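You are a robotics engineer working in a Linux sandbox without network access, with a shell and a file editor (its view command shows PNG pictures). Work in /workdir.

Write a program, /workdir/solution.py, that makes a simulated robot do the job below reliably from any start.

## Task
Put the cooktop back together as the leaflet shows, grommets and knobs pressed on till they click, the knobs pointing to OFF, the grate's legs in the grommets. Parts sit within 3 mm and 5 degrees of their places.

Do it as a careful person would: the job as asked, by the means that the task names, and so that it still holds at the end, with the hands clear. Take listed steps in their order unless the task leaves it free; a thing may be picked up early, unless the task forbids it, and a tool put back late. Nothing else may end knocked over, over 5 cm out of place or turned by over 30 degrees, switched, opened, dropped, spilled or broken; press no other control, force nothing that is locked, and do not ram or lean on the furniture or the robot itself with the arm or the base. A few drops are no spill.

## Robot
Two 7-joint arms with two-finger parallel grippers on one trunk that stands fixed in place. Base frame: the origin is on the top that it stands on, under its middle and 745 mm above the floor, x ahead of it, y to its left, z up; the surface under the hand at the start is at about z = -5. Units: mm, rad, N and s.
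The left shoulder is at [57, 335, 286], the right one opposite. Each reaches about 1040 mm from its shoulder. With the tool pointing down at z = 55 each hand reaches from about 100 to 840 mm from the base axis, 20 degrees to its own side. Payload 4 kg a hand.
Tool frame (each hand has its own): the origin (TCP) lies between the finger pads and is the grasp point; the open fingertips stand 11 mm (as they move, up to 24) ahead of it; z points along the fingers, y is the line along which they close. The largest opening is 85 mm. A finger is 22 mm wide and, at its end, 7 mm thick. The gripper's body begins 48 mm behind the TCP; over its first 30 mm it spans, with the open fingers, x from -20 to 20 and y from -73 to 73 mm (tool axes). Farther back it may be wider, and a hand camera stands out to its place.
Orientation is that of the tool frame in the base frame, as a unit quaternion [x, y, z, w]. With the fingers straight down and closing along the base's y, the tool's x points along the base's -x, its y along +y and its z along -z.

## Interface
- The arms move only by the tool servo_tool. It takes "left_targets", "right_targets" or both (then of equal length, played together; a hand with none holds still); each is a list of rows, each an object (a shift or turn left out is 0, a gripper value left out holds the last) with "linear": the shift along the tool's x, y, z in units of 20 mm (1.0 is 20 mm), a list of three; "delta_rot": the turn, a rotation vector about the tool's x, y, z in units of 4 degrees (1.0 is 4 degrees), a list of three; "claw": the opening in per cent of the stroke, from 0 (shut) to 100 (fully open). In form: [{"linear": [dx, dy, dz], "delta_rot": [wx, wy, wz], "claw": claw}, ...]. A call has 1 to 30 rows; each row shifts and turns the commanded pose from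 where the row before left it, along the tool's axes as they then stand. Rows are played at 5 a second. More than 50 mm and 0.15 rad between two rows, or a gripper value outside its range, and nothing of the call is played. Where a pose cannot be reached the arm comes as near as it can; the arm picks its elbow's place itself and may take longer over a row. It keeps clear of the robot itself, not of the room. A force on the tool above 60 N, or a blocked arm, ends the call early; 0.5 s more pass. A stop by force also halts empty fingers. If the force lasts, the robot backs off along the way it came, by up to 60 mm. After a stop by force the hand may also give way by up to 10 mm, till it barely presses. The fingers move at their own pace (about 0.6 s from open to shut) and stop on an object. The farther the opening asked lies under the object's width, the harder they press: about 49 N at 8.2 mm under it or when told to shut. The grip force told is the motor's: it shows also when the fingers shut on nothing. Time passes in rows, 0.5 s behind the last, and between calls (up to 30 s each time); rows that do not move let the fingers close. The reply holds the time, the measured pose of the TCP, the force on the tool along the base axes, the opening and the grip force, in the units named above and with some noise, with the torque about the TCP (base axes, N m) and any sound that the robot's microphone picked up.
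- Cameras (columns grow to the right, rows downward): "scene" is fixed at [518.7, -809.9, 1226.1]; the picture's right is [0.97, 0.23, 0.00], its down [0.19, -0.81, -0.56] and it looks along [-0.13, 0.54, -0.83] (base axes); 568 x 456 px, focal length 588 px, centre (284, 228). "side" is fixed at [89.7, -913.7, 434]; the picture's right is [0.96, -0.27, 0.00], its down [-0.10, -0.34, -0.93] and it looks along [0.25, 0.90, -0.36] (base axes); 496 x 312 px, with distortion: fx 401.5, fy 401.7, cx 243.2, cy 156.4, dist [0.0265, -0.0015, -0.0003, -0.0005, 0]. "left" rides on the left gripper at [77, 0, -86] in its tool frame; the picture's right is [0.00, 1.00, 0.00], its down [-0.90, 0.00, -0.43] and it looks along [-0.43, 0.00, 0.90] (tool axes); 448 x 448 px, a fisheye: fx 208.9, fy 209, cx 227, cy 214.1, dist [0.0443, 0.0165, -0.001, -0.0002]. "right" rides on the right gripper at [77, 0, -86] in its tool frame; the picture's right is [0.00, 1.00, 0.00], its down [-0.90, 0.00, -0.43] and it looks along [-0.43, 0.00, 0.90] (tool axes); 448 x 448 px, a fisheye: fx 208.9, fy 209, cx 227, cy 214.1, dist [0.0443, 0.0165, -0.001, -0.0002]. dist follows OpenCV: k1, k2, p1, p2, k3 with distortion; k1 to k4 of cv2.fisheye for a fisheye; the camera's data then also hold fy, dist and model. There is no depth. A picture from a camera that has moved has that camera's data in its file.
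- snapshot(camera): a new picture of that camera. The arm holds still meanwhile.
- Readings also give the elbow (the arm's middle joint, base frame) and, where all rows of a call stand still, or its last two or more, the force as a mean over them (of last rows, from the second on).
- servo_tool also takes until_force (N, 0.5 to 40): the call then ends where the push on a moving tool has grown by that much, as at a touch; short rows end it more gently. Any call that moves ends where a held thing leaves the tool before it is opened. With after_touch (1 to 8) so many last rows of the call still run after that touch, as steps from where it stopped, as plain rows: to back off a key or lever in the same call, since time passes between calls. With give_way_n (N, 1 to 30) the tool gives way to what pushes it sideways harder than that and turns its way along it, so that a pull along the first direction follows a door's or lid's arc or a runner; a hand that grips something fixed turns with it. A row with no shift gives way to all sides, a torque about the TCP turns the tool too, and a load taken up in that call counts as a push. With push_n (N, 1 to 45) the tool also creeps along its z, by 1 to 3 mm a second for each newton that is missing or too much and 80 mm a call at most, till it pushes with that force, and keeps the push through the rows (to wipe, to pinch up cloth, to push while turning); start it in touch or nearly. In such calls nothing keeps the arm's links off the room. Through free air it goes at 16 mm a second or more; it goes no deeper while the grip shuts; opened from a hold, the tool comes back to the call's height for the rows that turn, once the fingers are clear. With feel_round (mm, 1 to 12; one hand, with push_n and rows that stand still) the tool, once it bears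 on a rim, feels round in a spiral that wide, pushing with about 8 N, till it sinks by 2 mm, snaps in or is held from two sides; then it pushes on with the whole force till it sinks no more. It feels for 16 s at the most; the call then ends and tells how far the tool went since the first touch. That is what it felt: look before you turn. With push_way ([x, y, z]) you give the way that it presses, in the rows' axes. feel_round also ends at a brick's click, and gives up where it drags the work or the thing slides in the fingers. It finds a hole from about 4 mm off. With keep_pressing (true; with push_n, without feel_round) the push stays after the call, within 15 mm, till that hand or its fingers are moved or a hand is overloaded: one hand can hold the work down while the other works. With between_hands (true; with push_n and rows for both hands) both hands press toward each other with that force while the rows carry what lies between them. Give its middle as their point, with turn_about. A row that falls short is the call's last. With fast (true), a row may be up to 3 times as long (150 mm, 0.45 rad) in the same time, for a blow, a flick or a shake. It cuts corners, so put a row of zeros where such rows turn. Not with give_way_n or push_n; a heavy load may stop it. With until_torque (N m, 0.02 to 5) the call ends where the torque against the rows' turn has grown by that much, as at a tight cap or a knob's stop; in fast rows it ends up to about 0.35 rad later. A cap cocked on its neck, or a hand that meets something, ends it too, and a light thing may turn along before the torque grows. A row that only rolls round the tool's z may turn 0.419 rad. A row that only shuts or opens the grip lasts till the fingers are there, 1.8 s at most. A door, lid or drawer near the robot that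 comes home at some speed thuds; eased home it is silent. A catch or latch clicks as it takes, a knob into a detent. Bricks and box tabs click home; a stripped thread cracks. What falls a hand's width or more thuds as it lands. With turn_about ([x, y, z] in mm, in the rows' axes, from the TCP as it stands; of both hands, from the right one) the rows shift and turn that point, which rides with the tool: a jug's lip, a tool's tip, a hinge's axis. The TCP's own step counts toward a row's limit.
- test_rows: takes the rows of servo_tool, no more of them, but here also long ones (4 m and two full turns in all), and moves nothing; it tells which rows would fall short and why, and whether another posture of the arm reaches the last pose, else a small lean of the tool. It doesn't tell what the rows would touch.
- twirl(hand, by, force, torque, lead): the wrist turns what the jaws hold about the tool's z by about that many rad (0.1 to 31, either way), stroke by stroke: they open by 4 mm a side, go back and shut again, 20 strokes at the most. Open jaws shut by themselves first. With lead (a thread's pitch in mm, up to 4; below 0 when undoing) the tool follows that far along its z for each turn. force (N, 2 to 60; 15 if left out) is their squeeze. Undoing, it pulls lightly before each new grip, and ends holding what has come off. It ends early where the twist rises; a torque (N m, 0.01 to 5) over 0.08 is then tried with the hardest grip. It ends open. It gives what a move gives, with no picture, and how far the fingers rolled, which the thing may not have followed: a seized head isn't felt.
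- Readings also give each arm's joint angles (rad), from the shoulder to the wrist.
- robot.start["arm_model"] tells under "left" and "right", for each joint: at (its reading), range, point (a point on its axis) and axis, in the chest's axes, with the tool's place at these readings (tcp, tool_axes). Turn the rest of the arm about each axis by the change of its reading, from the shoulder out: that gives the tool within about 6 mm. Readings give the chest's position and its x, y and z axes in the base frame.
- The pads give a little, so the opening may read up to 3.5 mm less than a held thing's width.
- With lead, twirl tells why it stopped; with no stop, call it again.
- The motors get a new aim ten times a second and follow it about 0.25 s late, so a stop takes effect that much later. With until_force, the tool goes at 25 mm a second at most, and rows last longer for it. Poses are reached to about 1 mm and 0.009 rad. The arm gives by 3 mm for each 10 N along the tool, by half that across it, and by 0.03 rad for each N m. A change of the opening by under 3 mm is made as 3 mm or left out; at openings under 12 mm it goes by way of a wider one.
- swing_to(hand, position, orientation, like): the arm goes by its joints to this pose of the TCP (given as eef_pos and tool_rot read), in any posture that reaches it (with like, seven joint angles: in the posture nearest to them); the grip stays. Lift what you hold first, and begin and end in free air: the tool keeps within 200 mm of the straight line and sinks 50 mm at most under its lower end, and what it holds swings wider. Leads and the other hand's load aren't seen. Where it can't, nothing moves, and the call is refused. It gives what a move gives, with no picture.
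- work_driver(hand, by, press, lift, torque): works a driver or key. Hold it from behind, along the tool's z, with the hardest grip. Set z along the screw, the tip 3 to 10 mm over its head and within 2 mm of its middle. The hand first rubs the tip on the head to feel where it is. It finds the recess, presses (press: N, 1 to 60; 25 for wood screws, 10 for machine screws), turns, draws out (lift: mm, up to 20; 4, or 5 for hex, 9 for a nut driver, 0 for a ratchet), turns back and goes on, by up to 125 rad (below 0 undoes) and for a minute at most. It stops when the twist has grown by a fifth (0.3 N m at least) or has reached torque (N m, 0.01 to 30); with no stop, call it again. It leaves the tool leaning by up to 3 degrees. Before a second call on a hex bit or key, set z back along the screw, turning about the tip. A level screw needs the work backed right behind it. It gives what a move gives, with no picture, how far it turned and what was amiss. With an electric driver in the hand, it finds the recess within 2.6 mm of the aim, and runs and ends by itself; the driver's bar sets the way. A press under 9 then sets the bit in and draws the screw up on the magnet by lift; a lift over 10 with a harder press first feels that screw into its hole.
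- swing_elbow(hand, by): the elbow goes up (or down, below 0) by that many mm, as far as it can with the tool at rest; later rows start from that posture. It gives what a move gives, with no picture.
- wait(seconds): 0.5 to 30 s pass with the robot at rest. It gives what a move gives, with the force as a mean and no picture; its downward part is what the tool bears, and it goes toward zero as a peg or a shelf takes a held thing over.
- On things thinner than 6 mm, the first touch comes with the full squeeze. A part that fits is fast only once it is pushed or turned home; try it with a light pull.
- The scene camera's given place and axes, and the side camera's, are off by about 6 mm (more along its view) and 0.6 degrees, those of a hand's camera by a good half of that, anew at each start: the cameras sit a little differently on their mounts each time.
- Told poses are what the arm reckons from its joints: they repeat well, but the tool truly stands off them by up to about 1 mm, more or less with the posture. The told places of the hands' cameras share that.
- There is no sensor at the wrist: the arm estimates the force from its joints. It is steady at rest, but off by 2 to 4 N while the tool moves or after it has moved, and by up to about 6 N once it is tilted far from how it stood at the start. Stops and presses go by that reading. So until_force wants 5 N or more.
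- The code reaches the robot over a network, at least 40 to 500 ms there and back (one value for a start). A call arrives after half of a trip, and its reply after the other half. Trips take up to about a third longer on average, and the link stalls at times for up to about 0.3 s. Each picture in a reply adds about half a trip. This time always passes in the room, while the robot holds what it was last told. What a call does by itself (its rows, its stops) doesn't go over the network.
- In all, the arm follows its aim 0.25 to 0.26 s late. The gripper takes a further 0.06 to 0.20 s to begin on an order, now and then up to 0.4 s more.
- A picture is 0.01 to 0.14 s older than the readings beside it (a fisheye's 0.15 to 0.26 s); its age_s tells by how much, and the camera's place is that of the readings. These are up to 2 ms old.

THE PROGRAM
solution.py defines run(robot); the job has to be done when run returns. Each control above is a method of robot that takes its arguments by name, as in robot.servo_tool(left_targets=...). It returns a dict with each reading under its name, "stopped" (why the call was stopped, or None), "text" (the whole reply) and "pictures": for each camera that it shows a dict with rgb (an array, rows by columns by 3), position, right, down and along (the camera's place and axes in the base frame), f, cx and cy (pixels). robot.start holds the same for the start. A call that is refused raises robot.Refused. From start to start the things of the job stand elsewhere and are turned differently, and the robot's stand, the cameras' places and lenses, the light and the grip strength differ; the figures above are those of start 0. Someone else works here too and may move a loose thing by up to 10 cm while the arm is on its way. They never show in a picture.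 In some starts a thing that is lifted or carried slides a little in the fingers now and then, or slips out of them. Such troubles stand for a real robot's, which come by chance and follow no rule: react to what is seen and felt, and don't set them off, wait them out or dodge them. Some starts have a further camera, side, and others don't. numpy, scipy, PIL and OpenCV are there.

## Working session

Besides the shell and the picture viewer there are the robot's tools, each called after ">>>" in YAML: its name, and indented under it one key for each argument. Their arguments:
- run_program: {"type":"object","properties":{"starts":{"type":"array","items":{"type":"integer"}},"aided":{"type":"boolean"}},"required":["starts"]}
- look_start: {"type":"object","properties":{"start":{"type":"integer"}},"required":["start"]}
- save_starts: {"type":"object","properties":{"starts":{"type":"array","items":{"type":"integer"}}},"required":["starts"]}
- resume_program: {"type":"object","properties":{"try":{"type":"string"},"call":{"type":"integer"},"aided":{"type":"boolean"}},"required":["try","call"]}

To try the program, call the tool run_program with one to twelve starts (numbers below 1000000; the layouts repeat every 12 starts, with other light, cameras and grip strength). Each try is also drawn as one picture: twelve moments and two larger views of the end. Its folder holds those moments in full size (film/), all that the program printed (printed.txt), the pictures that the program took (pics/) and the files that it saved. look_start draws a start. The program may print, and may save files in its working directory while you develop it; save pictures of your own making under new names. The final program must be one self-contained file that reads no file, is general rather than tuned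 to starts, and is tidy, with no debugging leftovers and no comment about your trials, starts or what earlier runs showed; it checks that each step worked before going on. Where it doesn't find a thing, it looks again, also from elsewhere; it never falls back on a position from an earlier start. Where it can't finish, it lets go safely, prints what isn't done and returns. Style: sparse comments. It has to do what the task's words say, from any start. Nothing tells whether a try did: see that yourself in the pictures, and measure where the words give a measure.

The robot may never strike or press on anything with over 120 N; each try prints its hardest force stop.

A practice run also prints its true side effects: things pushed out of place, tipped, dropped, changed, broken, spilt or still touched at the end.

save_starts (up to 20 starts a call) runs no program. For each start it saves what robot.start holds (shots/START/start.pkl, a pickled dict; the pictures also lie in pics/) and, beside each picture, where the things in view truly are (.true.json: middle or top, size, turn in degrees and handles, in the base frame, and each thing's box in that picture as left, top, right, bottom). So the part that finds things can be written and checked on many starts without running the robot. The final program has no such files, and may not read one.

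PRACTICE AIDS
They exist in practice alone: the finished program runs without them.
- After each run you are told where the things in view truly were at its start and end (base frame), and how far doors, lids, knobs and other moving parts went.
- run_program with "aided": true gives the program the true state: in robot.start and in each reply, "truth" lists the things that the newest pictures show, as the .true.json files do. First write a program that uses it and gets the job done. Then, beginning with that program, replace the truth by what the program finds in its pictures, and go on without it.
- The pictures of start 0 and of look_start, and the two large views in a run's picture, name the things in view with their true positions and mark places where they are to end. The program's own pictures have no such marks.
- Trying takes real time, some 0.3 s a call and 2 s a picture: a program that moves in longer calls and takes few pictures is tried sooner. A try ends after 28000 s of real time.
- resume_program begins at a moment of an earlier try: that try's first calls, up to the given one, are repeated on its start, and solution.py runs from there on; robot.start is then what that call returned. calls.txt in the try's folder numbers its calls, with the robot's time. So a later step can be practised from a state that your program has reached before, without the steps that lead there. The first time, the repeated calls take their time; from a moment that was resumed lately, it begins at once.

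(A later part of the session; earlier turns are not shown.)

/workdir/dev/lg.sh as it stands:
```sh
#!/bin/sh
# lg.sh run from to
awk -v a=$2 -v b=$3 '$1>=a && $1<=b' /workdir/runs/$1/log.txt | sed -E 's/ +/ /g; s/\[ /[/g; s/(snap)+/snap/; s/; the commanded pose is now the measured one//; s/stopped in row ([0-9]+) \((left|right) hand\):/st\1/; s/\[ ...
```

>>> run_program:
  starts: [29,30,35,36,37,38,39,40,42,43,44,45]
  aided: true

```text
start 29: the program ran to its end; ended at 1272 s after 737 calls; force stops 0; side effects: none; picture: runs/020_start29/film.png
truly, at the start (base frame, mm): cooktop middle [311.0, 10.0, 25.0], turned -94.0 degrees; drip ring middle [203.0, -406.0, 6.0], turned -105.0 degrees; large burner crown middle [106.0, -122.0, 9.0], turned 72.0 degrees; large burner cap middle [184.0, -280.0, 3.0], turned 114.0 degrees; drip ring middle [397.0, -292.0, 6.0], turned 95.0 degrees; small burner crown middle [390.0, -414.0, 9.0], turned 92.0 degrees; small burner cap middle [528.0, -304.0, 3.0], turned -1.0 degrees; pan grate middle [385.0, 476.0, 19.0], turned -35.0 degrees; gas knob middle [86.0, 25.0, 10.0], turned 35.0 degrees; gas knob middle [166.0, 210.0, 10.0], turned -95.0 degrees; grate grommet middle [474.0, 226.0, 5.0], turned 180.0 degrees; grate grommet middle [99.0, 174.0, 5.0], turned 22.0 degrees; grate grommet middle [285.0, 281.0, 5.0], turned 21.0 degrees; grate grommet middle [470.0, 93.0, 5.0], turned -95.0 degrees; leaflet middle [598.0, -44.0, 129.0], turned -92.0 degrees; grommet block middle [335.0, 258.0, 3.0], turned -70.0 degrees
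truly, at the end (base frame, mm): cooktop middle [310.0, 10.0, 25.0], turned -94.0 degrees; drip ring middle [341.0, 94.0, 42.0], turned 88.0 degrees; large burner crown middle [340.0, 94.0, 53.0], turned 159.0 degrees; large burner cap middle [340.0, 94.0, 67.0], turned -115.0 degrees; drip ring middle [329.0, -75.0, 42.0], turned 101.0 degrees; small burner crown middle [330.0, -76.0, 53.0], turned 148.0 degrees; small burner cap middle [330.0, -75.0, 67.0], turned 10.0 degrees; pan grate middle [335.0, 9.0, 66.0], turned -94.0 degrees; gas knob middle [217.0, -69.0, 56.0], turned -94.0 degrees; gas knob middle [228.0, 101.0, 56.0], turned -93.0 degrees; grate grommet middle [417.0, 159.0, 43.0], turned 169.0 degrees; grate grommet middle [272.0, 168.0, 43.0], turned 77.0 degrees; grate grommet middle [253.0, -141.0, 43.0], turned -149.0 degrees; grate grommet middle [398.0, -150.0, 43.0], turned -67.0 degrees
ALL SEATED
2 setbacks; The cooktop is assembled. cpu 85 real 1253

start 30: the program ran to its end; ended at 848 s after 518 calls; force stops 0; side effects: none; picture: runs/020_start30/film.png
truly, at the start (base frame, mm): cooktop middle [250.0, 18.0, 25.0], turned -3.0 degrees; drip ring middle [300.0, -356.0, 6.0], turned -84.0 degrees; large burner crown middle [134.0, -210.0, 9.0], turned 76.0 degrees; large burner cap middle [297.0, -197.0, 3.0], turned -108.0 degrees; drip ring middle [458.0, -373.0, 6.0], turned 47.0 degrees; small burner crown middle [488.0, -185.0, 9.0], turned 42.0 degrees; small burner cap middle [607.0, -212.0, 3.0], turned -111.0 degrees; pan grate middle [446.0, 546.0, 19.0], turned -5.0 degrees; gas knob middle [213.0, 355.0, 10.0], turned 149.0 degrees; gas knob middle [290.0, 240.0, 10.0], turned -127.0 degrees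; grate grommet middle [237.0, 217.0, 5.0], turned -35.0 degrees; grate grommet middle [445.0, 207.0, 5.0], turned -63.0 degrees; grate grommet middle [634.0, 370.0, 5.0], turned -105.0 degrees; grate grommet middle [376.0, 250.0, 5.0], turned -147.0 degrees; leaflet middle [621.0, 72.0, 129.0], turned -91.0 degrees; grommet block middle [453.0, 314.0, 3.0], turned -91.0 degrees
truly, at the end (base frame, mm): cooktop middle [250.0, 18.0, 25.0], turned -3.0 degrees; drip ring middle [167.0, 49.0, 42.0], turned -132.0 degrees; large burner crown middle [167.0, 48.0, 53.0], turned 133.0 degrees; large burner cap middle [167.0, 48.0, 67.0], turned -68.0 degrees; drip ring middle [336.0, 39.0, 42.0], turned 105.0 degrees; small burner crown middle [337.0, 38.0, 53.0], turned 38.0 degrees; small burner cap middle [337.0, 39.0, 67.0], turned -70.0 degrees; pan grate middle [252.0, 43.0, 66.0], turned -3.0 degrees; gas knob middle [330.0, -74.0, 56.0], turned -3.0 degrees; gas knob middle [160.0, -65.0, 56.0], turned -3.0 degrees; grate grommet middle [402.0, -38.0, 43.0], turned -113.0 degrees; grate grommet middle [101.0, 125.0, 43.0], turned -102.0 degrees; grate grommet middle [93.0, -20.0, 43.0], turned 108.0 degrees; grate grommet middle [410.0, 107.0, 43.0], turned -167.0 degrees
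ALL SEATED
2 setbacks; The cooktop is assembled. cpu 58 real 901

start 35: the program ran to its end; ended at 788 s after 430 calls; force stops 0; side effects: none; picture: runs/020_start35/film.png
truly, at the start (base frame, mm): cooktop middle [352.0, 74.0, 27.0], turned -87.0 degrees; drip ring middle [225.0, -341.0, 8.0], turned -88.0 degrees; large burner crown middle [113.0, -209.0, 11.0], turned 8.0 degrees; large burner cap middle [175.0, -74.0, 5.0], turned -160.0 degrees; drip ring middle [393.0, -268.0, 8.0], turned -130.0 degrees; small burner crown middle [536.0, -213.0, 11.0], turned -171.0 degrees; small burner cap middle [600.0, -241.0, 5.0], turned 89.0 degrees; pan grate middle [445.0, 524.0, 21.0], turned -70.0 degrees; gas knob middle [125.0, 101.0, 12.0], turned -10.0 degrees; gas knob middle [130.0, 40.0, 12.0], turned -51.0 degrees; grate grommet middle [60.0, 200.0, 7.0], turned -118.0 degrees; grate grommet middle [241.0, 290.0, 7.0], turned -180.0 degrees; grate grommet middle [222.0, 363.0, 7.0], turned -22.0 degrees; grate grommet middle [614.0, 351.0, 7.0], turned 119.0 degrees; grommet block middle [430.0, 302.0, 5.0], turned -86.0 degrees; leaflet middle [596.0, 59.0, 131.0], turned -86.0 degrees
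truly, at the end (base frame, mm): cooktop middle [352.0, 74.0, 27.0], turned -87.0 degrees; drip ring middle [225.0, -341.0, 8.0], turned -88.0 degrees; large burner crown middle [113.0, -209.0, 11.0], turned 8.0 degrees; large burner cap middle [175.0, -74.0, 5.0], turned -160.0 degrees; drip ring middle [393.0, -268.0, 8.0], turned -130.0 degrees; small burner crown middle [536.0, -213.0, 11.0], turned -171.0 degrees; small burner cap middle [600.0, -241.0, 5.0], turned 89.0 degrees; pan grate middle [445.0, 524.0, 21.0], turned -70.0 degrees; gas knob middle [125.0, 101.0, 12.0], turned -10.0 degrees; gas knob middle [130.0, 40.0, 12.0], turned -51.0 degrees; grate grommet middle [296.0, 226.0, 45.0], turned -139.0 degrees; grate grommet middle [441.0, 234.0, 45.0], turned 116.0 degrees; grate grommet middle [458.0, -76.0, 45.0], turned -152.0 degrees; grate grommet middle [720.0, 366.0, 7.0], turned -136.0 degrees
[('grommet', [458.0, -76.0, 45.0], 0), ('drip ring', [393.0, -268.0, 8.0], 0)]
11 setbacks; Stopped: the grommet could not be mounted. Not mounted: grommet, drip  cpu 188 real 915

start 36: the program ran to its end; ended at 985 s after 616 calls; force stops 1, the hardest at 60 N; side effects: none; picture: runs/020_start36/film.png
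truly, at the start (base frame, mm): cooktop middle [307.0, 27.0, 27.0], turned -86.0 degrees; drip ring middle [237.0, -352.0, 8.0], turned 156.0 degrees; large burner crown middle [67.0, -76.0, 11.0], turned -172.0 degrees; large burner cap middle [381.0, -230.0, 5.0], turned -146.0 degrees; drip ring middle [406.0, -376.0, 8.0], turned -52.0 degrees; small burner crown middle [122.0, -221.0, 11.0], turned -73.0 degrees; small burner cap middle [624.0, -294.0, 5.0], turned 116.0 degrees; pan grate middle [379.0, 490.0, 20.0], turned -78.0 degrees; gas knob middle [223.0, 297.0, 11.0], turned 19.0 degrees; gas knob middle [133.0, 247.0, 11.0], turned 17.0 degrees; grate grommet middle [139.0, 135.0, 7.0], turned 159.0 degrees; grate grommet middle [136.0, 347.0, 7.0], turned 87.0 degrees; grate grommet middle [443.0, 232.0, 7.0], turned -64.0 degrees; grate grommet middle [541.0, 250.0, 7.0], turned 63.0 degrees; grommet block middle [397.0, 271.0, 4.0], turned -86.0 degrees; leaflet middle [609.0, -22.0, 130.0], turned -87.0 degrees
truly, at the end (base frame, mm): cooktop middle [307.0, 27.0, 27.0], turned -86.0 degrees; drip ring middle [328.0, 113.0, 44.0], turned -140.0 degrees; large burner crown middle [327.0, 113.0, 55.0], turned -48.0 degrees; large burner cap middle [326.0, 113.0, 69.0], turned -128.0 degrees; drip ring middle [337.0, -56.0, 44.0], turned 10.0 degrees; small burner crown middle [337.0, -56.0, 55.0], turned -70.0 degrees; small burner cap middle [338.0, -56.0, 69.0], turned -166.0 degrees; pan grate middle [333.0, 28.0, 67.0], turned -86.0 degrees; gas knob middle [225.0, -63.0, 57.0], turned -86.0 degrees; gas knob middle [214.0, 107.0, 57.0], turned -87.0 degrees; grate grommet middle [250.0, 179.0, 45.0], turned -165.0 degrees; grate grommet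 middle [269.0, -130.0, 45.0], turned -92.0 degrees; grate grommet middle [414.0, -121.0, 45.0], turned -111.0 degrees; grate grommet middle [395.0, 188.0, 45.0], turned 37.0 degrees
ALL SEATED
6 setbacks; The cooktop is assembled. cpu 100 real 999

start 37: the program ran to its end; ended at 779 s after 467 calls; force stops 0; side effects: none; picture: runs/020_start37/film.png
truly, at the start (base frame, mm): cooktop middle [344.0, 13.0, 20.0], turned -86.0 degrees; drip ring middle [260.0, -372.0, 1.0], turned 165.0 degrees; large burner crown middle [170.0, -81.0, 4.0], turned -66.0 degrees; large burner cap middle [302.0, -224.0, -2.0], turned 3.0 degrees; drip ring middle [429.0, -269.0, 1.0], turned -113.0 degrees; small burner crown middle [528.0, -451.0, 4.0], turned -167.0 degrees; small burner cap middle [575.0, -300.0, -2.0], turned -123.0 degrees; pan grate middle [391.0, 499.0, 14.0], turned -89.0 degrees; gas knob middle [133.0, 83.0, 5.0], turned 151.0 degrees; gas knob middle [486.0, 124.0, 5.0], turned 93.0 degrees; grate grommet middle [153.0, 321.0, 0.0], turned 6.0 degrees; grate grommet middle [190.0, 98.0, 0.0], turned -41.0 degrees; grate grommet middle [457.0, 228.0, 0.0], turned 25.0 degrees; grate grommet middle [553.0, 331.0, 0.0], turned 113.0 degrees; grommet block middle [434.0, 257.0, -2.0], turned -86.0 degrees; leaflet middle [622.0, 31.0, 124.0], turned -86.0 degrees
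truly, at the end (base frame, mm): cooktop middle [344.0, 13.0, 20.0], turned -86.0 degrees; drip ring middle [375.0, -70.0, 37.0], turned -146.0 degrees; large burner crown middle [363.0, 99.0, 48.0], turned -78.0 degrees; large burner cap middle [363.0, 99.0, 62.0], turned 7.0 degrees; drip ring middle [365.0, 100.0, 37.0], turned -50.0 degrees; small burner crown middle [375.0, -70.0, 48.0], turned -119.0 degrees; small burner cap middle [375.0, -70.0, 62.0], turned -89.0 degrees; pan grate middle [368.0, 15.0, 61.0], turned -86.0 degrees; gas knob middle [251.0, 93.0, 51.0], turned -87.0 degrees; gas knob middle [261.0, -77.0, 51.0], turned -86.0 degrees; grate grommet middle [306.0, -144.0, 38.0], turned 56.0 degrees; grate grommet middle [451.0, -135.0, 38.0], turned 3.0 degrees; grate grommet middle [287.0, 165.0, 38.0], turned 13.0 degrees; grate grommet middle [432.0, 174.0, 38.0], turned 86.0 degrees
ALL SEATED
0 setbacks; The cooktop is assembled. cpu 53 real 891

start 38: the program ran to its end; ended at 718 s after 453 calls; force stops 0; side effects: none; picture: runs/020_start38/film.png
truly, at the start (base frame, mm): cooktop middle [284.0, 86.0, 28.0], turned -178.0 degrees; drip ring middle [300.0, -299.0, 9.0], turned 106.0 degrees; large burner crown middle [136.0, -162.0, 12.0], turned -76.0 degrees; large burner cap middle [221.0, -117.0, 6.0], turned -101.0 degrees; drip ring middle [472.0, -330.0, 9.0], turned 143.0 degrees; small burner crown middle [455.0, -102.0, 12.0], turned -113.0 degrees; small burner cap middle [496.0, -186.0, 6.0], turned -44.0 degrees; pan grate middle [245.0, 528.0, 21.0], turned -17.0 degrees; gas knob middle [214.0, 339.0, 12.0], turned 106.0 degrees; gas knob middle [264.0, 250.0, 12.0], turned -14.0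 degrees; grate grommet middle [141.0, 249.0, 8.0], turned -81.0 degrees; grate grommet middle [389.0, 295.0, 8.0], turned 8.0 degrees; grate grommet middle [505.0, 456.0, 8.0], turned 88.0 degrees; grate grommet middle [507.0, 411.0, 8.0], turned 69.0 degrees; leaflet middle [610.0, 117.0, 132.0], turned -89.0 degrees; grommet block middle [420.0, 355.0, 5.0], turned -89.0 degrees
truly, at the end (base frame, mm): cooktop middle [284.0, 86.0, 28.0], turned -178.0 degrees; drip ring middle [199.0, 58.0, 45.0], turned 166.0 degrees; large burner crown middle [371.0, 64.0, 56.0], turned -135.0 degrees; large burner cap middle [371.0, 65.0, 70.0], turned -99.0 degrees; drip ring middle [369.0, 63.0, 45.0], turned -172.0 degrees; small burner crown middle [200.0, 59.0, 56.0], turned -66.0 degrees; small burner cap middle [201.0, 59.0, 70.0], turned 2.0 degrees; pan grate middle [285.0, 62.0, 69.0], turned -178.0 degrees; gas knob middle [197.0, 172.0, 58.0], turned -178.0 degrees; gas knob middle [367.0, 177.0, 58.0], turned -178.0 degrees; grate grommet middle [128.0, 129.0, 46.0], turned -17.0 degrees; grate grommet middle [442.0, -6.0, 46.0], turned -36.0 degrees; grate grommet middle [438.0, 139.0, 46.0], turned 44.0 degrees
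[('grommet', [128.0, 129.0, 46.0], 0)]
0 setbacks; The cooktop is assembled. cpu 51 real 825

start 39: the program ran to its end; ended at 904 s after 553 calls; force stops 0; side effects: none; picture: runs/020_start39/film.png
truly, at the start (base frame, mm): cooktop middle [346.0, 219.0, 20.0], turned -96.0 degrees; drip ring middle [163.0, -184.0, 1.0], turned 121.0 degrees; large burner crown middle [152.0, 76.0, 4.0], turned -16.0 degrees; large burner cap middle [456.0, -79.0, -2.0], turned -36.0 degrees; drip ring middle [501.0, -226.0, 1.0], turned 138.0 degrees; small burner crown middle [618.0, -38.0, 4.0], turned 31.0 degrees; small burner cap middle [354.0, -39.0, -2.0], turned -10.0 degrees; pan grate middle [253.0, 633.0, 14.0], turned 167.0 degrees; gas knob middle [172.0, 197.0, 5.0], turned -5.0 degrees; gas knob middle [486.0, 544.0, 5.0], turned -168.0 degrees; grate grommet middle [163.0, 441.0, 0.0], turned 34.0 degrees; grate grommet middle [145.0, 398.0, 0.0], turned 24.0 degrees; grate grommet middle [603.0, 552.0, 0.0], turned 87.0 degrees; grate grommet middle [545.0, 533.0, 0.0], turned -175.0 degrees; grommet block middle [429.0, 465.0, -2.0], turned -89.0 degrees; leaflet middle [614.0, 223.0, 124.0], turned -91.0 degrees
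truly, at the end (base frame, mm): cooktop middle [346.0, 219.0, 20.0], turned -96.0 degrees; drip ring middle [380.0, 300.0, 37.0], turned 174.0 degrees; large burner crown middle [381.0, 301.0, 48.0], turned 7.0 degrees; large burner cap middle [381.0, 301.0, 62.0], turned 3.0 degrees; drip ring middle [361.0, 132.0, 37.0], turned 86.0 degrees; small burner crown middle [362.0, 132.0, 48.0], turned 114.0 degrees; small burner cap middle [362.0, 132.0, 62.0], turned 14.0 degrees; pan grate middle [371.0, 216.0, 61.0], turned 84.0 degrees; gas knob middle [249.0, 144.0, 51.0], turned -96.0 degrees; gas knob middle [268.0, 313.0, 51.0], turned -96.0 degrees; grate grommet middle [426.0, 54.0, 38.0], turned 59.0 degrees; grate grommet middle [316.0, 378.0, 38.0], turned 30.0 degrees; grate grommet middle [460.0, 362.0, 38.0], turned 61.0 degrees; grate grommet middle [282.0, 70.0, 38.0], turned 121.0 degrees
ALL SEATED
2 setbacks; The cooktop is assembled. cpu 61 real 954

start 40: the program ran to its end; ended at 826 s after 488 calls; force stops 0; side effects: none; picture: runs/020_start40/film.png
truly, at the start (base frame, mm): cooktop middle [344.0, 133.0, 23.0], turned -100.0 degrees; drip ring middle [137.0, -165.0, 4.0], turned -92.0 degrees; large burner crown middle [257.0, -231.0, 7.0], turned 122.0 degrees; large burner cap middle [114.0, 45.0, 1.0], turned 35.0 degrees; drip ring middle [477.0, -300.0, 4.0], turned 42.0 degrees; small burner crown middle [572.0, -161.0, 7.0], turned 165.0 degrees; small burner cap middle [280.0, -105.0, 1.0], turned 54.0 degrees; pan grate middle [537.0, 625.0, 16.0], turned -148.0 degrees; gas knob middle [134.0, 183.0, 7.0], turned -37.0 degrees; gas knob middle [266.0, 428.0, 7.0], turned 127.0 degrees; grate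 grommet middle [499.0, 355.0, 3.0], turned 58.0 degrees; grate grommet middle [312.0, 541.0, 3.0], turned -41.0 degrees; grate grommet middle [607.0, 417.0, 3.0], turned -142.0 degrees; grate grommet middle [395.0, 352.0, 3.0], turned 97.0 degrees; grommet block middle [470.0, 400.0, 0.0], turned -95.0 degrees; leaflet middle [640.0, 139.0, 126.0], turned -95.0 degrees
truly, at the end (base frame, mm): cooktop middle [344.0, 133.0, 23.0], turned -100.0 degrees; drip ring middle [384.0, 212.0, 40.0], turned -13.0 degrees; large burner crown middle [384.0, 212.0, 51.0], turned 72.0 degrees; large burner cap middle [384.0, 212.0, 65.0], turned -20.0 degrees; drip ring middle [354.0, 45.0, 40.0], turned 111.0 degrees; small burner crown middle [353.0, 45.0, 51.0], turned -146.0 degrees; small burner cap middle [353.0, 45.0, 65.0], turned 74.0 degrees; pan grate middle [368.0, 128.0, 63.0], turned 80.0 degrees; gas knob middle [272.0, 233.0, 53.0], turned -100.0 degrees; gas knob middle [242.0, 65.0, 53.0], turned -100.0 degrees; grate grommet middle [412.0, -37.0, 41.0], turned 26.0 degrees; grate grommet middle [269.0, -11.0, 41.0], turned -137.0 degrees; grate grommet middle [325.0, 294.0, 41.0], turned -169.0 degrees; grate grommet middle [468.0, 268.0, 41.0], turned 87.0 degrees
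ALL SEATED
1 setbacks; The cooktop is assembled. cpu 55 real 885

start 42: the program ran to its end; ended at 1051 s after 597 calls; force stops 0; side effects: none; picture: runs/020_start42/film.png
truly, at the start (base frame, mm): cooktop middle [250.0, 18.0, 21.0], turned -3.0 degrees; drip ring middle [300.0, -356.0, 2.0], turned -84.0 degrees; large burner crown middle [134.0, -210.0, 5.0], turned 76.0 degrees; large burner cap middle [297.0, -197.0, -1.0], turned -108.0 degrees; drip ring middle [458.0, -373.0, 2.0], turned 47.0 degrees; small burner crown middle [488.0, -185.0, 5.0], turned 42.0 degrees; small burner cap middle [607.0, -212.0, -1.0], turned -111.0 degrees; pan grate middle [446.0, 546.0, 14.0], turned -5.0 degrees; gas knob middle [213.0, 355.0, 5.0], turned 149.0 degrees; gas knob middle [290.0, 240.0, 5.0], turned -127.0 degrees; grate grommet middle [237.0, 217.0, 1.0], turned -35.0 degrees; grate grommet middle [445.0, 207.0, 1.0], turned -63.0 degrees; grate grommet middle [634.0, 370.0, 1.0], turned -105.0 degrees; grate grommet middle [376.0, 250.0, 1.0], turned -147.0 degrees; leaflet middle [621.0, 72.0, 124.0], turned -91.0 degrees; grommet block middle [453.0, 314.0, -2.0], turned -91.0 degrees
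truly, at the end (base frame, mm): cooktop middle [250.0, 18.0, 21.0], turned -3.0 degrees; drip ring middle [166.0, 47.0, 38.0], turned -58.0 degrees; large burner crown middle [167.0, 48.0, 49.0], turned 88.0 degrees; large burner cap middle [167.0, 48.0, 63.0], turned -111.0 degrees; drip ring middle [336.0, 38.0, 38.0], turned 103.0 degrees; small burner crown middle [336.0, 38.0, 49.0], turned 39.0 degrees; small burner cap middle [336.0, 39.0, 63.0], turned -69.0 degrees; pan grate middle [251.0, 43.0, 61.0], turned 177.0 degrees; gas knob middle [160.0, -65.0, 51.0], turned -3.0 degrees; gas knob middle [330.0, -74.0, 51.0], turned -3.0 degrees; grate grommet middle [410.0, 107.0, 39.0], turned -56.0 degrees; grate grommet middle [101.0, 124.0, 39.0], turned -100.0 degrees; grate grommet middle [402.0, -38.0, 39.0], turned -128.0 degrees; grate grommet middle [93.0, -21.0, 39.0], turned 45.0 degrees
ALL SEATED
2 setbacks; The cooktop is assembled. cpu 69 real 1057

start 43: the program ran to its end; ended at 1477 s after 801 calls; force stops 0; side effects: none; picture: runs/020_start43/film.png
truly, at the start (base frame, mm): cooktop middle [343.0, 169.0, 26.0], turned -96.0 degrees; drip ring middle [207.0, -182.0, 7.0], turned 36.0 degrees; large burner crown middle [300.0, -64.0, 10.0], turned 92.0 degrees; large burner cap middle [39.0, 130.0, 4.0], turned -119.0 degrees; drip ring middle [364.0, -239.0, 7.0], turned -17.0 degrees; small burner crown middle [395.0, -80.0, 10.0], turned 149.0 degrees; small burner cap middle [514.0, -148.0, 4.0], turned 153.0 degrees; pan grate middle [575.0, 552.0, 20.0], turned 177.0 degrees; gas knob middle [163.0, 113.0, 11.0], turned 96.0 degrees; gas knob middle [194.0, 358.0, 11.0], turned 24.0 degrees; grate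 grommet middle [259.0, 521.0, 6.0], turned 17.0 degrees; grate grommet middle [251.0, 601.0, 6.0], turned -135.0 degrees; grate grommet middle [508.0, 433.0, 6.0], turned 83.0 degrees; grate grommet middle [494.0, 215.0, 6.0], turned 22.0 degrees; grommet block middle [473.0, 394.0, 4.0], turned -96.0 degrees; leaflet middle [625.0, 124.0, 130.0], turned -100.0 degrees
truly, at the end (base frame, mm): cooktop middle [343.0, 169.0, 26.0], turned -96.0 degrees; drip ring middle [358.0, 82.0, 43.0], turned 31.0 degrees; large burner crown middle [377.0, 251.0, 54.0], turned 115.0 degrees; large burner cap middle [377.0, 250.0, 68.0], turned 175.0 degrees; drip ring middle [378.0, 250.0, 43.0], turned 21.0 degrees; small burner crown middle [359.0, 82.0, 54.0], turned 159.0 degrees; small burner cap middle [359.0, 82.0, 68.0], turned -153.0 degrees; pan grate middle [368.0, 166.0, 67.0], turned 84.0 degrees; gas knob middle [265.0, 263.0, 57.0], turned -96.0 degrees; gas knob middle [246.0, 94.0, 57.0], turned -97.0 degrees; grate grommet middle [279.0, 20.0, 44.0], turned -170.0 degrees; grate grommet middle [313.0, 328.0, 44.0], turned -30.0 degrees; grate grommet middle [457.0, 312.0, 44.0], turned 90.0 degrees; grate grommet middle [423.0, 4.0, 44.0], turned 61.0 degrees
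ALL SEATED
8 setbacks; The cooktop is assembled. cpu 151 real 1503

start 44: the program ran to its end; ended at 726 s after 467 calls; force stops 0; side effects: none; picture: runs/020_start44/film.png
truly, at the start (base frame, mm): cooktop middle [337.0, -38.0, 25.0], turned -79.0 degrees; drip ring middle [220.0, -395.0, 6.0], turned 28.0 degrees; large burner crown middle [358.0, -383.0, 9.0], turned 6.0 degrees; large burner cap middle [157.0, -158.0, 3.0], turned 133.0 degrees; drip ring middle [516.0, -442.0, 6.0], turned 10.0 degrees; small burner crown middle [422.0, -296.0, 9.0], turned 14.0 degrees; small burner cap middle [507.0, -278.0, 3.0], turned -36.0 degrees; pan grate middle [397.0, 437.0, 18.0], turned -174.0 degrees; gas knob middle [126.0, -66.0, 9.0], turned 170.0 degrees; gas knob middle [185.0, 206.0, 9.0], turned -116.0 degrees; grate grommet middle [262.0, 233.0, 5.0], turned -85.0 degrees; grate grommet middle [148.0, 289.0, 5.0], turned -97.0 degrees; grate grommet middle [457.0, 255.0, 11.0], turned -100.0 degrees; grate grommet middle [427.0, 194.0, 5.0], turned 96.0 degrees; leaflet middle [588.0, 7.0, 128.0], turned -84.0 degrees; grommet block middle [435.0, 259.0, 2.0], turned -100.0 degrees
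truly, at the end (base frame, mm): cooktop middle [337.0, -38.0, 25.0], turned -79.0 degrees; drip ring middle [379.0, -117.0, 42.0], turned 112.0 degrees; large burner crown middle [345.0, 50.0, 53.0], turned 78.0 degrees; large burner cap middle [345.0, 50.0, 67.0], turned -156.0 degrees; drip ring middle [346.0, 50.0, 42.0], turned 80.0 degrees; small burner crown middle [378.0, -116.0, 53.0], turned 55.0 degrees; small burner cap middle [377.0, -116.0, 67.0], turned -40.0 degrees; pan grate middle [362.0, -33.0, 65.0], turned 101.0 degrees; gas knob middle [267.0, -138.0, 55.0], turned -80.0 degrees; gas knob middle [234.0, 28.0, 55.0], turned -79.0 degrees; grate grommet middle [463.0, -171.0, 43.0], turned 180.0 degrees; grate grommet middle [320.0, -199.0, 43.0], turned -74.0 degrees; grate grommet middle [260.0, 105.0, 43.0], turned -177.0 degrees; grate grommet middle [403.0, 133.0, 43.0], turned 76.0 degrees
[('grommet', [260.0, 105.0, 43.0], 0)]
0 setbacks; The cooktop is assembled. cpu 67 real 906

start 45: the program ran to its end; ended at 772 s after 462 calls; force stops 0; side effects: none; picture: runs/020_start45/film.png
truly, at the start (base frame, mm): cooktop middle [255.0, 124.0, 24.0], turned -179.0 degrees; drip ring middle [223.0, -313.0, 5.0], turned 159.0 degrees; large burner crown middle [132.0, -175.0, 8.0], turned -12.0 degrees; large burner cap middle [392.0, -87.0, 2.0], turned 38.0 degrees; drip ring middle [509.0, -225.0, 5.0], turned -40.0 degrees; small burner crown middle [276.0, -80.0, 8.0], turned -180.0 degrees; small burner cap middle [330.0, -176.0, 2.0], turned -112.0 degrees; pan grate middle [237.0, 560.0, 18.0], turned 170.0 degrees; gas knob middle [349.0, 281.0, 9.0], turned 162.0 degrees; gas knob middle [228.0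, 294.0, 9.0], turned -39.0 degrees; grate grommet middle [438.0, 327.0, 4.0], turned 172.0 degrees; grate grommet middle [471.0, 210.0, 4.0], turned -95.0 degrees; grate grommet middle [486.0, 288.0, 4.0], turned -86.0 degrees; grate grommet middle [407.0, 289.0, 4.0], turned 73.0 degrees; grommet block middle [450.0, 364.0, 2.0], turned -91.0 degrees; leaflet middle [621.0, 125.0, 128.0], turned -91.0 degrees
truly, at the end (base frame, mm): cooktop middle [255.0, 124.0, 24.0], turned -179.0 degrees; drip ring middle [171.0, 97.0, 41.0], turned -126.0 degrees; large burner crown middle [340.0, 100.0, 52.0], turned 19.0 degrees; large burner cap middle [340.0, 100.0, 66.0], turned 53.0 degrees; drip ring middle [340.0, 99.0, 41.0], turned 5.0 degrees; small burner crown middle [170.0, 98.0, 52.0], turned 166.0 degrees; small burner cap middle [170.0, 99.0, 66.0], turned -127.0 degrees; pan grate middle [256.0, 99.0, 65.0], turned 1.0 degrees; gas knob middle [339.0, 213.0, 55.0], turned -180.0 degrees; gas knob middle [169.0, 211.0, 55.0], turned -179.0 degrees; grate grommet middle [101.0, 25.0, 42.0], turned 80.0 degrees; grate grommet middle [409.0, 174.0, 42.0], turned -62.0 degrees; grate grommet middle [99.0, 170.0, 42.0], turned 110.0 degrees; grate grommet middle [411.0, 29.0, 42.0], turned 50.0 degrees
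ALL SEATED
0 setbacks; The cooktop is assembled. cpu 51 real 834
```

```bash
cd /workdir && cat > dev/ev.sh <<'E'
#!/bin/sh
# events of runs
for r in "$@"; do echo "## $r"; dev/lg.sh $r 71 99999 ${W:-150} | grep -E '!!|>>|down|candidate.*TAKEN' | grep -v "is assembled" | sed -E 's/Setback with the //; s/stopped \((left|right) hand\)://'; done
E
chmod +x dev/ev.sh; dev/lg.sh 020_start35 71 430 170 | grep -E '!!|>>|down|candidate|=====|confirm' | head -60;  dev/ev.sh 020_start43 020_start36 020_start29 020_start30 020_start39 020_start40 020_start42
```

```text
 73 160 confirm fit 0.98/1.00 [-0. 0.3 0. ]  true[0.3 -0.1 0.1] tilt 0/0
 89 184 candidate grommet [720.2 366.1 6.8] tilt 53 0.87 TAKEN
 90 187 !! Setback with the grommet: a grommet was no longer in its place.
 90 187 ===== grommet [240.7 289.5 6.9] left yaw -165 lean -15 -> yaw 138 lean -15 open 34 cost 1.0
 94 192 confirm fit 0.98/1.00 [-0.1 0.2 0. ]  true[0.4 0.3 0.1] tilt 0/0
 97 197 confirm fit 0.97/1.00 [-0.2 0.1 0. ]  true[0.6 0.3 0.1] tilt 0/0
 125 237 ===== grommet [222.3 362.7 6.9] left yaw 180 lean -30 -> yaw 48 lean -30 open 34 cost 1.6
 129 242 confirm fit 0.98/1.00 [-0.2 -0. 0. ]  true[-0.1 0.3 0.1] tilt 0/0
 132 247 confirm fit 0.89/1.00 [-0.6 0. 0. ]  true[0.5 0.3 0.1] tilt 0/0
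 164 294 ===== grommet [60.6 199.7 6.9] left yaw 135 lean -30 -> yaw 108 lean -30 open 34 cost 1.8
 169 302 confirm fit 0.98/1.00 [-0.2 0.3 0. ]  true[-0.4 -0. 0.1] tilt 0/0
 172 307 confirm fit 0.95/1.00 [-0.5 0.7 0. ]  true[0.1 -0.7 0.1] tilt 0/0
 210 366 candidate grommet [720.7 366.4 6.1] tilt 53 0.92 TAKEN
 210 366 !! Setback with the grommet: the hands cannot get at it.
 222 383 candidate grommet [720.3 366.5 6.8] tilt 56 0.92 TAKEN
 222 383 !! Setback with the grommet: the hands cannot get at it.
 234 402 candidate grommet [720.6 366.4 6.3] tilt 55 0.92 TAKEN
 234 402 !! Setback with the grommet: the hands cannot get at it.
 246 420 candidate grommet [720.5 366.4 6.4] tilt 52 0.92 TAKEN
 246 420 !! Setback with the grommet: the hands cannot get at it.
 303 524 !! Setback with the grommet: the hands cannot get at it.
 349 622 candidate grommet [721.3 370.2 5.3] tilt 61 0.92 TAKEN
 362 644 candidate grommet [720.7 366.3 6. ] tilt 54 0.91 TAKEN
 362 644 !! Setback with the grommet: the hands cannot get at it.
 374 661 candidate grommet [720.7 366.4 6.2] tilt 53 0.92 TAKEN
 374 661 !! Setback with the grommet: the hands cannot get at it.
 386 679 candidate grommet [720.4 366.3 6.8] tilt 53 0.90 TAKEN
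 386 679 !! Setback with the grommet: the hands cannot get at it.
 410 716 candidate grommet [203.3 -43.8 19.7] tilt 54 0.57 TAKEN
 410 716 !! Setback with the grommet: the hands cannot get at it.
 410 716 ===== grommet [203.3 -43.8 19.7] left yaw -28 lean 38 -> yaw 78 lean -15 open 34 cost 3.0
 426 761 candidate grommet [397.9 -6.8 42.1] tilt 69 0.59 TAKEN
 426 761 candidate grommet [107.7 -294.7 6.9] tilt 180 0.50 
 427 783 !! Setback with the grommet: a grommet was no longer in its place.
 427 783 !! Stopped: the grommet could not be mounted. Not mounted: grommet, drip ring, drip ring, large crown, small crown, large cap, small cap, grate, knob, knob.
## 020_start43
 158 319 down w 14.4 g 12.3 F[-1.1 1. 1. ] snap st14 true[0.9 2.3 1.3] tilt 86/92
 176 349 candidate grommet [530.8 -323.8 6. ] tilt 93 0.89 TAKEN
 218 452 down w 14.1 g 12.3 F[2.1 -1.2 0.6] stopped in row 19 (right hand) true[-4.5 1. 0.6] tilt 94/93
 234 477 candidate grommet [527.8 -326.2 5.7] tilt 96 0.89 TAKEN
 247 497 !! grommet: it did not go into its seat.
 312 624 down w 14.1 g 11.9 F[-0.3 1.3 -0.8] snap st19 true[2.6 2.4 1.2] tilt 103/56
 330 654 candidate grommet [347.4 -196.2 10.8] tilt 78 0.84 TAKEN
 356 695 candidate grommet [168.5 -156.3 9.4] tilt 76 0.86 TAKEN
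 356 695 !! grommet: the fingers did not close on it.
 382 736 candidate grommet [185. -222.9 11.9] tilt 56 0.73 TAKEN
 382 736 !! grommet: the fingers did not close on it.
 420 799 candidate grommet [209.1 -135.8 7.7] tilt 34 0.80 TAKEN
 420 799 !! grommet: the fingers did not close on it.
 461 870 candidate grommet [409.9 -254.2 7.7] tilt 51 0.60 TAKEN
 461 870 !! grommet: the fingers did not close on it.
 489 920 candidate grommet [565.9 -326.1 4.9] tilt 56 0.86 TAKEN
 489 920 !! grommet: the fingers did not close on it.
 642 1200 !! large cap: the right arm found no free way.
 659 1226 !! large cap: it did not lie as expected.
## 020_start36
 95 189 down w 13.6 g 12.9 F[0.9 0.7 3.4] true[-0.7 0.3 -0.3] tilt 0/0
 111 211 candidate grommet [443.2 231.8 6.4] tilt 0 0.96 TAKEN
 123 248 candidate grommet [322.7 115.6 60. ] tilt 134 0.53 TAKEN
 135 275 !! grommet: it did not go into its seat.
 167 322 candidate grommet [138.4 135.2 5.9] tilt 0 0.92 TAKEN
 167 322 !! grommet: it did not lie as expected.
 257 441 >> servo_tool None st6 the force on the tool passed its limit at 60 N (the readings are from after the stop)
 273 468 !! grommet: the right arm refused a swing: it found no way there; nothing moved.
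 276 471 !! grommet: the right arm refused a swing: it found no way there; nothing moved.
 280 476 !! grommet: the right arm refused a swing: it found no way there; nothing moved.
 358 614 >> servo_tool None st5 the held thing left the tool
 375 632 candidate drip ring [435.7 -364.1 6.9] tilt 0 0.87 TAKEN
 375 632 !! drip ring: it slipped out of the fingers.
## 020_start29
 185 370 down w 14.1 g 12.2 F[-0.3 0.1 -0.7] snap true[1.2 -0.3 -1.1] tilt 59/56
 201 395 candidate grommet [257.3 337.6 3.5] tilt 53 0.89 TAKEN
 222 436 down w 14.1 g 12.6 F[-0.8 -1.2 -0.8] snap st19 true[-1.1 -0.3 -0.4] tilt 58/53
 236 453 candidate grommet [261.6 339.1 3.9] tilt 53 0.90 TAKEN
 248 470 !! grommet: the left arm refused a swing: it found no way there; nothing moved.
 300 562 >> swing_to None  the held thing left the tool
 375 676 !! drip ring: the left arm stopped on its way:  the held thing left the tool.
 453 804 candidate drip ring [453.6 -98.7 28.7] tilt 35 0.56 TAKEN
 686 1178 down w 33.8 g 41.3 F[0.4 -1.7 1.4] snap true[0.5 -0.4 -1.2] tilt 0/0 yaw 1.9
 701 1204 candidate knob [260.5 -300. 8.9] tilt 0 0.94 TAKEN
## 020_start30
 116 231 >> servo_tool None st3 the held thing left the tool
 137 260 candidate grommet [237.2 216.7 5.1] tilt 0 0.96 TAKEN
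 137 260 !! grommet: it slipped out of the fingers.
 354 586 >> servo_tool None st5 the held thing left the tool
 371 609 candidate large cap [294.4 -193.4 3.1] tilt 0 0.95 TAKEN
 371 609 !! large cap: it slipped out of the fingers.
## 020_start39
 80 173 >> servo_tool None st5 the held thing left the tool
 97 193 candidate grommet [544.9 511.5 0.8] tilt 89 0.86 TAKEN
 97 193 !! grommet: it slipped out of the fingers.
 215 390 down w 13.1 g 15.6 F[0.5 2.4 1.7] snap true[-0.9 0.8 1. ] tilt 57/56
 229 408 candidate grommet [540.6 661.3 -0.1] tilt 52 0.89 TAKEN
 390 661 >> servo_tool None st4 the held thing left the tool
 407 682 candidate large cap [457.3 -77.8 -1.7] tilt 0 0.95 TAKEN
 407 682 !! large cap: it slipped out of the fingers.
## 020_start40
 245 443 candidate drip ring [477.4 -373.6 3.7] tilt 0 0.90 TAKEN
 246 445 !! drip ring: a drip ring was no longer in its place.
## 020_start42
 418 732 >> swing_to None  the held thing left the tool
 433 751 candidate grate [423. 403.7 14.1] tilt 0 0.88 TAKEN
 433 751 !! grate: the left arm stopped on its way:  the held thing left the tool.
 488 848 >> swing_to thud  the held thing left the tool
 503 869 candidate knob [254.7 164.5 5.1] tilt 0 0.88 TAKEN
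 503 869 !! knob: the right arm stopped on its way:  the held thing left the tool.
 555 965 down w 34.8 g 48.4 F[-1.4 -2.9 -0.1] snap stopped in row 19 (right hand) true[-0.6 0.3 0.4] tilt 0/0 yaw -1.0
 569 983 candidate knob [419.8 -260.4 5.1] tilt 0 0.96 TAKEN
```

View /workdir/runs/020_start35/film.png

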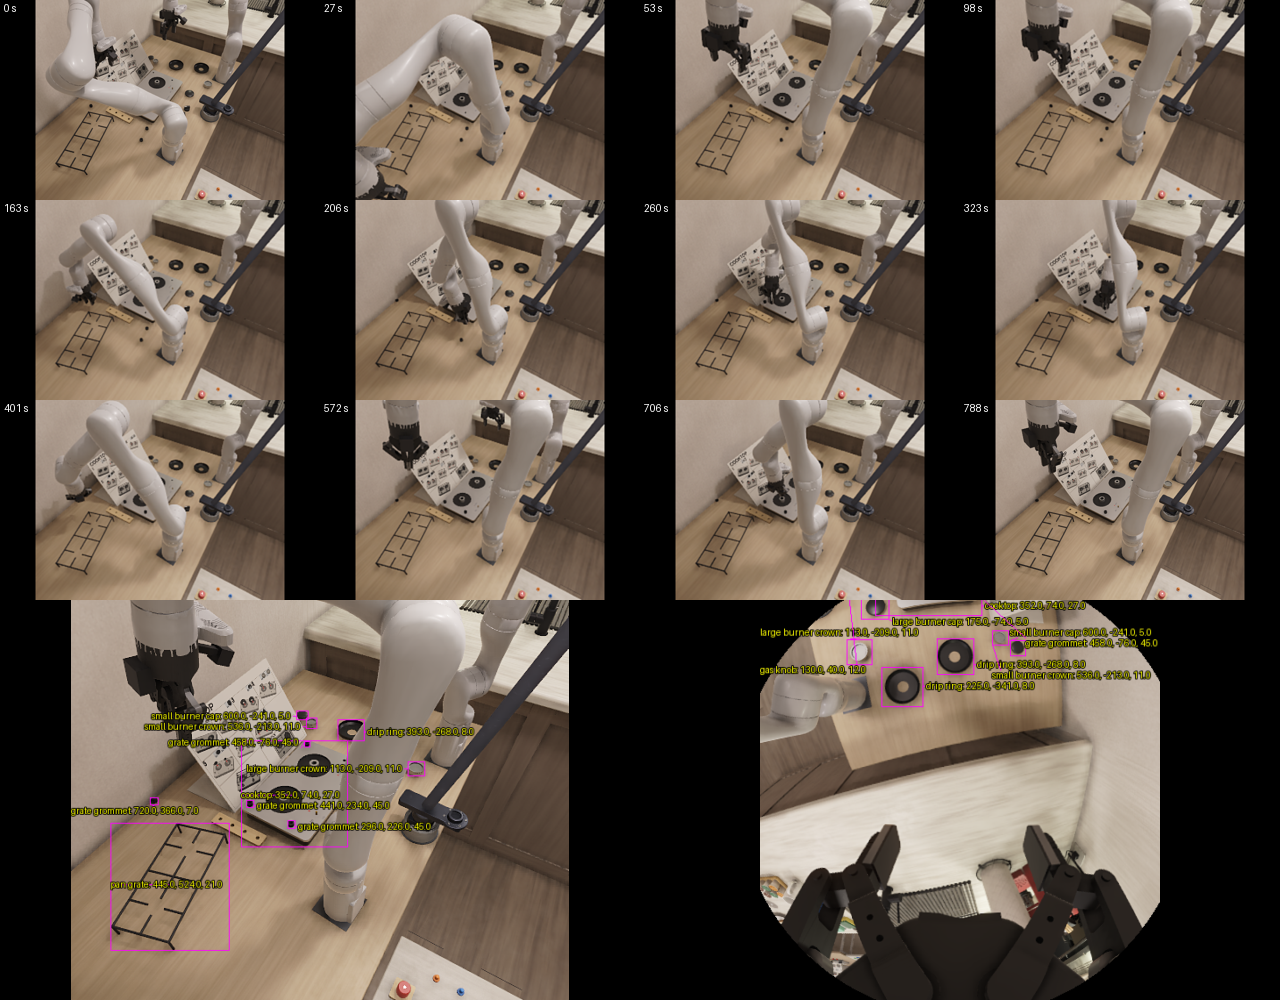

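```bash
cd /workdir && grep -h furniture runs/020_start35/log.txt | tail -1; dev/lg.sh 020_start43 68 545 150 | grep -vE "candidate|mounted|pressed|recover|!!| hob " | awk '$1>135' | sed -E 's/ F\[[^]]*\]//; s/ snap//' ; dev/lg.sh 020_start36 66 96 150 | grep -vE "TAKEN"
```

```text
  68   121 furniture [ 795. -530.] (array([501.1,  54.7]), '0.48') (array([430.6, 302. ]), '0.75')
 136 268 ===== grommet [251.4 601.2 6.7] left yaw -165 lean -15 -> yaw 121 lean 72 open 34 cost 1.7
 141 281 confirm fit 0.89/1.00 [-3. -1.9 0. ] [0.3 -0.3 0. ] true[2.7 1.6 -0.7] tilt 0/177
 144 286 confirm fit 0.71/1.00 [-1. -0. 0.] [-0.4 0.5 -0. ] true[3.7 1.6 -0.7] tilt 0/177
 147 292 gripped w 14.4 g 12.8 true[3.2 -0.9 -0.3] tilt 1/177
 151 296 held w 14.4 g 12.1 true[3.8 -1. -1.4] tilt 1/177
 158 319 down w 14.4 g 12.3 st14 true[0.9 2.3 1.3] tilt 86/92
 176 349 ===== grommet [530.8 -323.8 6. ] right yaw -145 lean 33 -> yaw 39 lean -60 open 34 cost 5.3
 183 366 confirm fit 0.91/1.00 [-0.2 0.3 0. ] [0. -0. 0.2] true[0.4 -0.5 0. ] tilt 94/93
 186 370 confirm fit 0.82/1.00 [-0.4 -0.1 0. ] [0. -0. -0.7] true[0.8 -0.4 0. ] tilt 94/93
 190 377 gripped w 14.1 g 12.7 true[-0.1 0.4 1. ] tilt 93/93
 194 381 held w 13.7 g 12.2 true[-0.6 0.1 0.6] tilt 93/93
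 201 398 held w 13.7 g 11.5 true[-4.8 -0.9 1. ] tilt 1/0
 203 402 touch w 14.1 g 12.2 stopped in row 12 (right hand) h 5.3 true[-4.7 -1.1 0.8] tilt 1/0
 204 412 felt w 14.1 g 13.5 h 5.3 true[-4.4 -0.6 0.4] tilt 1/1
 207 415 held w 14.1 g 12.0 true[-4.9 -0.1 0.7] tilt 1/1
 210 420 touch w 14.1 g 12.2 stopped in row 11 (right hand) h 5.3 true[-4.7 -0.5 1.1] tilt 0/0
 211 430 felt w 14.1 g 13.2 h 5.0 true[-4.8 -0.7 0.5] tilt 0/1
 218 452 down w 14.1 g 12.3 stopped in row 19 (right hand) true[-4.5 1. 0.6] tilt 94/93
 247 497 ===== grommet [527.8 -326.2 5.7] right yaw -145 lean 36 -> yaw 39 lean -60 open 34 cost 7.5
 253 509 confirm fit 0.92/1.00 [-0.1 0.5 0. ] [0. -0. -0.7] true[0.3 -1.3 0.3] tilt 94/96
 256 514 confirm fit 0.90/1.00 [-0.1 -0.2 0. ] [0. -0. 0.7] true[0.4 -1.1 0.3] tilt 94/96
 264 523 gripped w 14.1 g 9.9 true[-0.3 0.9 -0.2] tilt 94/96
 268 528 held w 14.1 g 10.6 true[0. 0.3 -0.6] tilt 94/96
 275 545 held w 13.7 g 10.2 true[-0.5 -1. 0.1] tilt 3/0
 277 550 touch w 16.3 g 20.0 stopped in row 12 (right hand) h 2.8 true[-0.7 -0.7 -0.2] tilt 3/0
 292 581 ===== grommet [259.3 520.5 5.7] left yaw -141 lean -45 -> yaw 121 lean 62 open 34 cost 3.7
 296 589 confirm fit 0.53/1.00 [-2.8 -2.8 -0. ] [-0. 0. 3.2] true[2.5 3.3 0.3] tilt 0/163
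 299 594 confirm fit 0.00/0.00  [0. -0. -0.] true[2.5 3.3 0.3] tilt 0/163
 302 600 gripped w 14.4 g 13.7 true[2.9 -0.6 -1.9] tilt 0/164
 306 604 held w 14.4 g 13.1 true[2.9 -0.5 -3.3] tilt 0/164
 312 624 down w 14.1 g 11.9 st19 true[2.6 2.4 1.2] tilt 103/56
 330 654 ===== grommet [347.4 -196.2 10.8] right yaw -170 lean -33 -> yaw 84 lean 45 open 34 cost 3.2
 334 663 confirm fit 0.96/0.28 [-0.9 -0.8 0. ] [-0. 0. 1.2] true[76.5 201. 33.2] tilt 0/78
 337 668 confirm fit 0.00/0.00  [0. -0. -0.] true[76.5 201. 33.2] tilt 0/78
 341 674 gripped w 10.8 g 0.1 true[75. -180.4 -95.6] tilt 0/78
 356 695 ===== grommet [168.5 -156.3 9.4] right yaw 41 lean 61 -> yaw 129 lean -15 open 34 cost 2.7
 360 704 confirm fit 0.95/0.24 [1.3 -0.4 0. ] [0. -0. 8.9] true[253.2 160.7 34.6] tilt 0/76
 363 709 confirm fit 0.94/0.26 [-0.2 0.2 0. ] [0. -0. -2.3] true[253.4 160.6 34.6] tilt 0/76
 366 715 gripped w 10.8 g 0.1 true[-109.8 -76.6 -270.4] tilt 0/76
 382 736 ===== grommet [185. -222.9 11.9] right yaw -9 lean 55 -> yaw 99 lean 0 open 34 cost 1.6
 386 745 confirm fit 0.94/0.28 [1.7 -0.2 0. ] [0. -0. -13.6] true[236.3 227.1 32.1] tilt 0/56
 389 750 confirm fit 0.96/0.27 [0.3 -0.2 0. ] [0. 0. 0.3] true[236. 227.3 32.1] tilt 0/56
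 392 755 gripped w 11.2 g 0.0 true[-75.1 303. -105.1] tilt 0/56
 420 799 ===== grommet [209.1 -135.8 7.7] left yaw 170 lean -34 -> yaw 129 lean 0 open 34 cost 1.5
 428 820 confirm fit 0.88/0.33 [3. -0.6 0. ] [0. -0. -10.4] true[210.8 140.4 36.3] tilt 0/34
 431 826 confirm fit 0.00/0.00  [0. 0. -0.] true[210.8 140.4 36.3] tilt 0/34
 434 831 gripped w 11.2 g 0.1 true[101.3 -204.9 -114.2] tilt 0/34
 461 870 ===== grommet [409.9 -254.2 7.7] left yaw 37 lean -0 -> yaw 106 lean 51 open 34 cost 1.9
 465 881 confirm fit 0.79/0.36 [0.2 -1.7 0. ] [0. 0. 19.5] true[155.9 -71.1 -1.7] tilt 56/51
 468 886 confirm fit 0.79/0.38 [-0.7 -0.7 0. ] [0. -0. 1.9] true[156.6 -70.5 -1.7] tilt 56/51
 472 894 gripped w 11.2 g 0.0 true[-23.8 -169.2 1.2] tilt 56/51
 489 920 ===== grommet [565.9 -326.1 4.9] right yaw -25 lean 10 -> yaw 99 lean -45 open 34 cost 5.0
 493 939 confirm fit 0.93/1.00 [0.5 0.5 0. ] [-0. -0. 0.5] true[-0.3 -1.4 1.1] tilt 56/56
 496 944 confirm fit 0.93/1.00 [-0.2 -0.3 0. ] [-0. -0. -1.] true[-0.1 -1. 1.1] tilt 56/56
 501 951 gripped w 14.4 g 12.7 true[-0. -0.6 -1.1] tilt 56/56
 505 955 held w 14.4 g 12.7 true[-0.2 -0.4 -1. ] tilt 56/56
 510 969 held w 14.4 g 12.5 true[-0.1 -0.2 -0.5] tilt 0/0
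 512 974 touch w 18.1 g 24.6 stopped in row 11 (right hand) h 4.0 true[0. -0.6 -0.5] tilt 0/0
 513 991 felt w 18.1 g 24.3 h 3.9 true[-0. -0. -0.6] tilt 5/1
 525 1013 ===== drip ring [364.2 -239.3 5.1] right yaw -120 lean -0 -> yaw -81 lean -0 open 18.5 cost 0.7
 529 1018 confirm fit 0.85/0.91 [-0.1 -2.4 0. ]  true[-0.1 0.7 1.9] tilt 0/0
 532 1023 confirm fit 0.67/0.79 [0.1 -0.3 0. ]  true[-0.2 1. 1.9] tilt 0/0
 535 1028 gripped w 1.5 g 30.9 true[-0.3 1.2 -1.8] tilt 0/0
 539 1033 held w 1.5 g 30.8 true[-0.5 0.4 -1.1] tilt 0/0
 539 1033 sag w 1.5 g 30.8 fit 0.85/0.59 [0.5 0.2 -1.9] [0.2 0.3 -0.2] true[-0.5 0.4 -1.1] tilt 0/0
 543 1040 held w 1.5 g 30.8 true[-1. -0.1 -0.4] tilt 1/0
 543 1040 sag w 1.5 g 30.8 true[-1. -0.1 -0.4] tilt 1/0
 545 1047 touch w 1.5 g 30.2 h 0.7 true[-1.1 0.6 -0.2] tilt 0/0
 66 111 furniture [755. -565.] (array([513.9, -29.1]), '0.52') (array([397.1, 271.7]), '0.85')
 66 111 explored [0.7 -4.3 -0.8 3.3 0.8 -1.9 0.5 -0.2] [2.4 0.7 -1.4 -4.4 1.1 -3. -0.2 -1.1] [242.4 86.8 -2.6] ['grommet']
 66 111 ===== grommet [442.7 232.2 6.4] right yaw -90 lean 0 -> yaw -149 lean 0 open 34 cost 2.1
 73 154 confirm fit 0.90/1.00 [0.3 -0.6 0. ]  true[-0. 0.4 0.6] tilt 0/0
 76 158 confirm fit 0.90/1.00 [0.4 0.1 0. ]  true[-0.4 0.2 0.6] tilt 0/0
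 80 164 gripped w 13.6 g 12.7 F[-1.1 0.9 1. ] true[0.1 -0.6 -0.3] tilt 0/0
 84 168 held w 13.6 g 12.9 F[-1. 1.7 0.2] true[-0.2 0.3 0.1] tilt 0/0
 88 176 held w 13.6 g 13.2 F[-0.4 2.3 -0.7] true[-0.5 -0.1 0.4] tilt 0/0
 88 176 hob 0.03/0.50 [6.87, 0.27, 0.0] 0.03
 90 177 held w 13.6 g 12.5 F[-0.3 2.3 -0.6] true[-0.5 -0.1 0.5] tilt 0/0
 90 177 hob 0.04/0.50 [6.89, 0.21, 0.0] 0.03
 90 177 recover w 13.6 g 12.5 F[-0.3 2.3 -0.6] place=[84.8 179.7 99.1]
 95 189 down w 13.6 g 12.9 F[0.9 0.7 3.4] true[-0.7 0.3 -0.3] tilt 0/0
```

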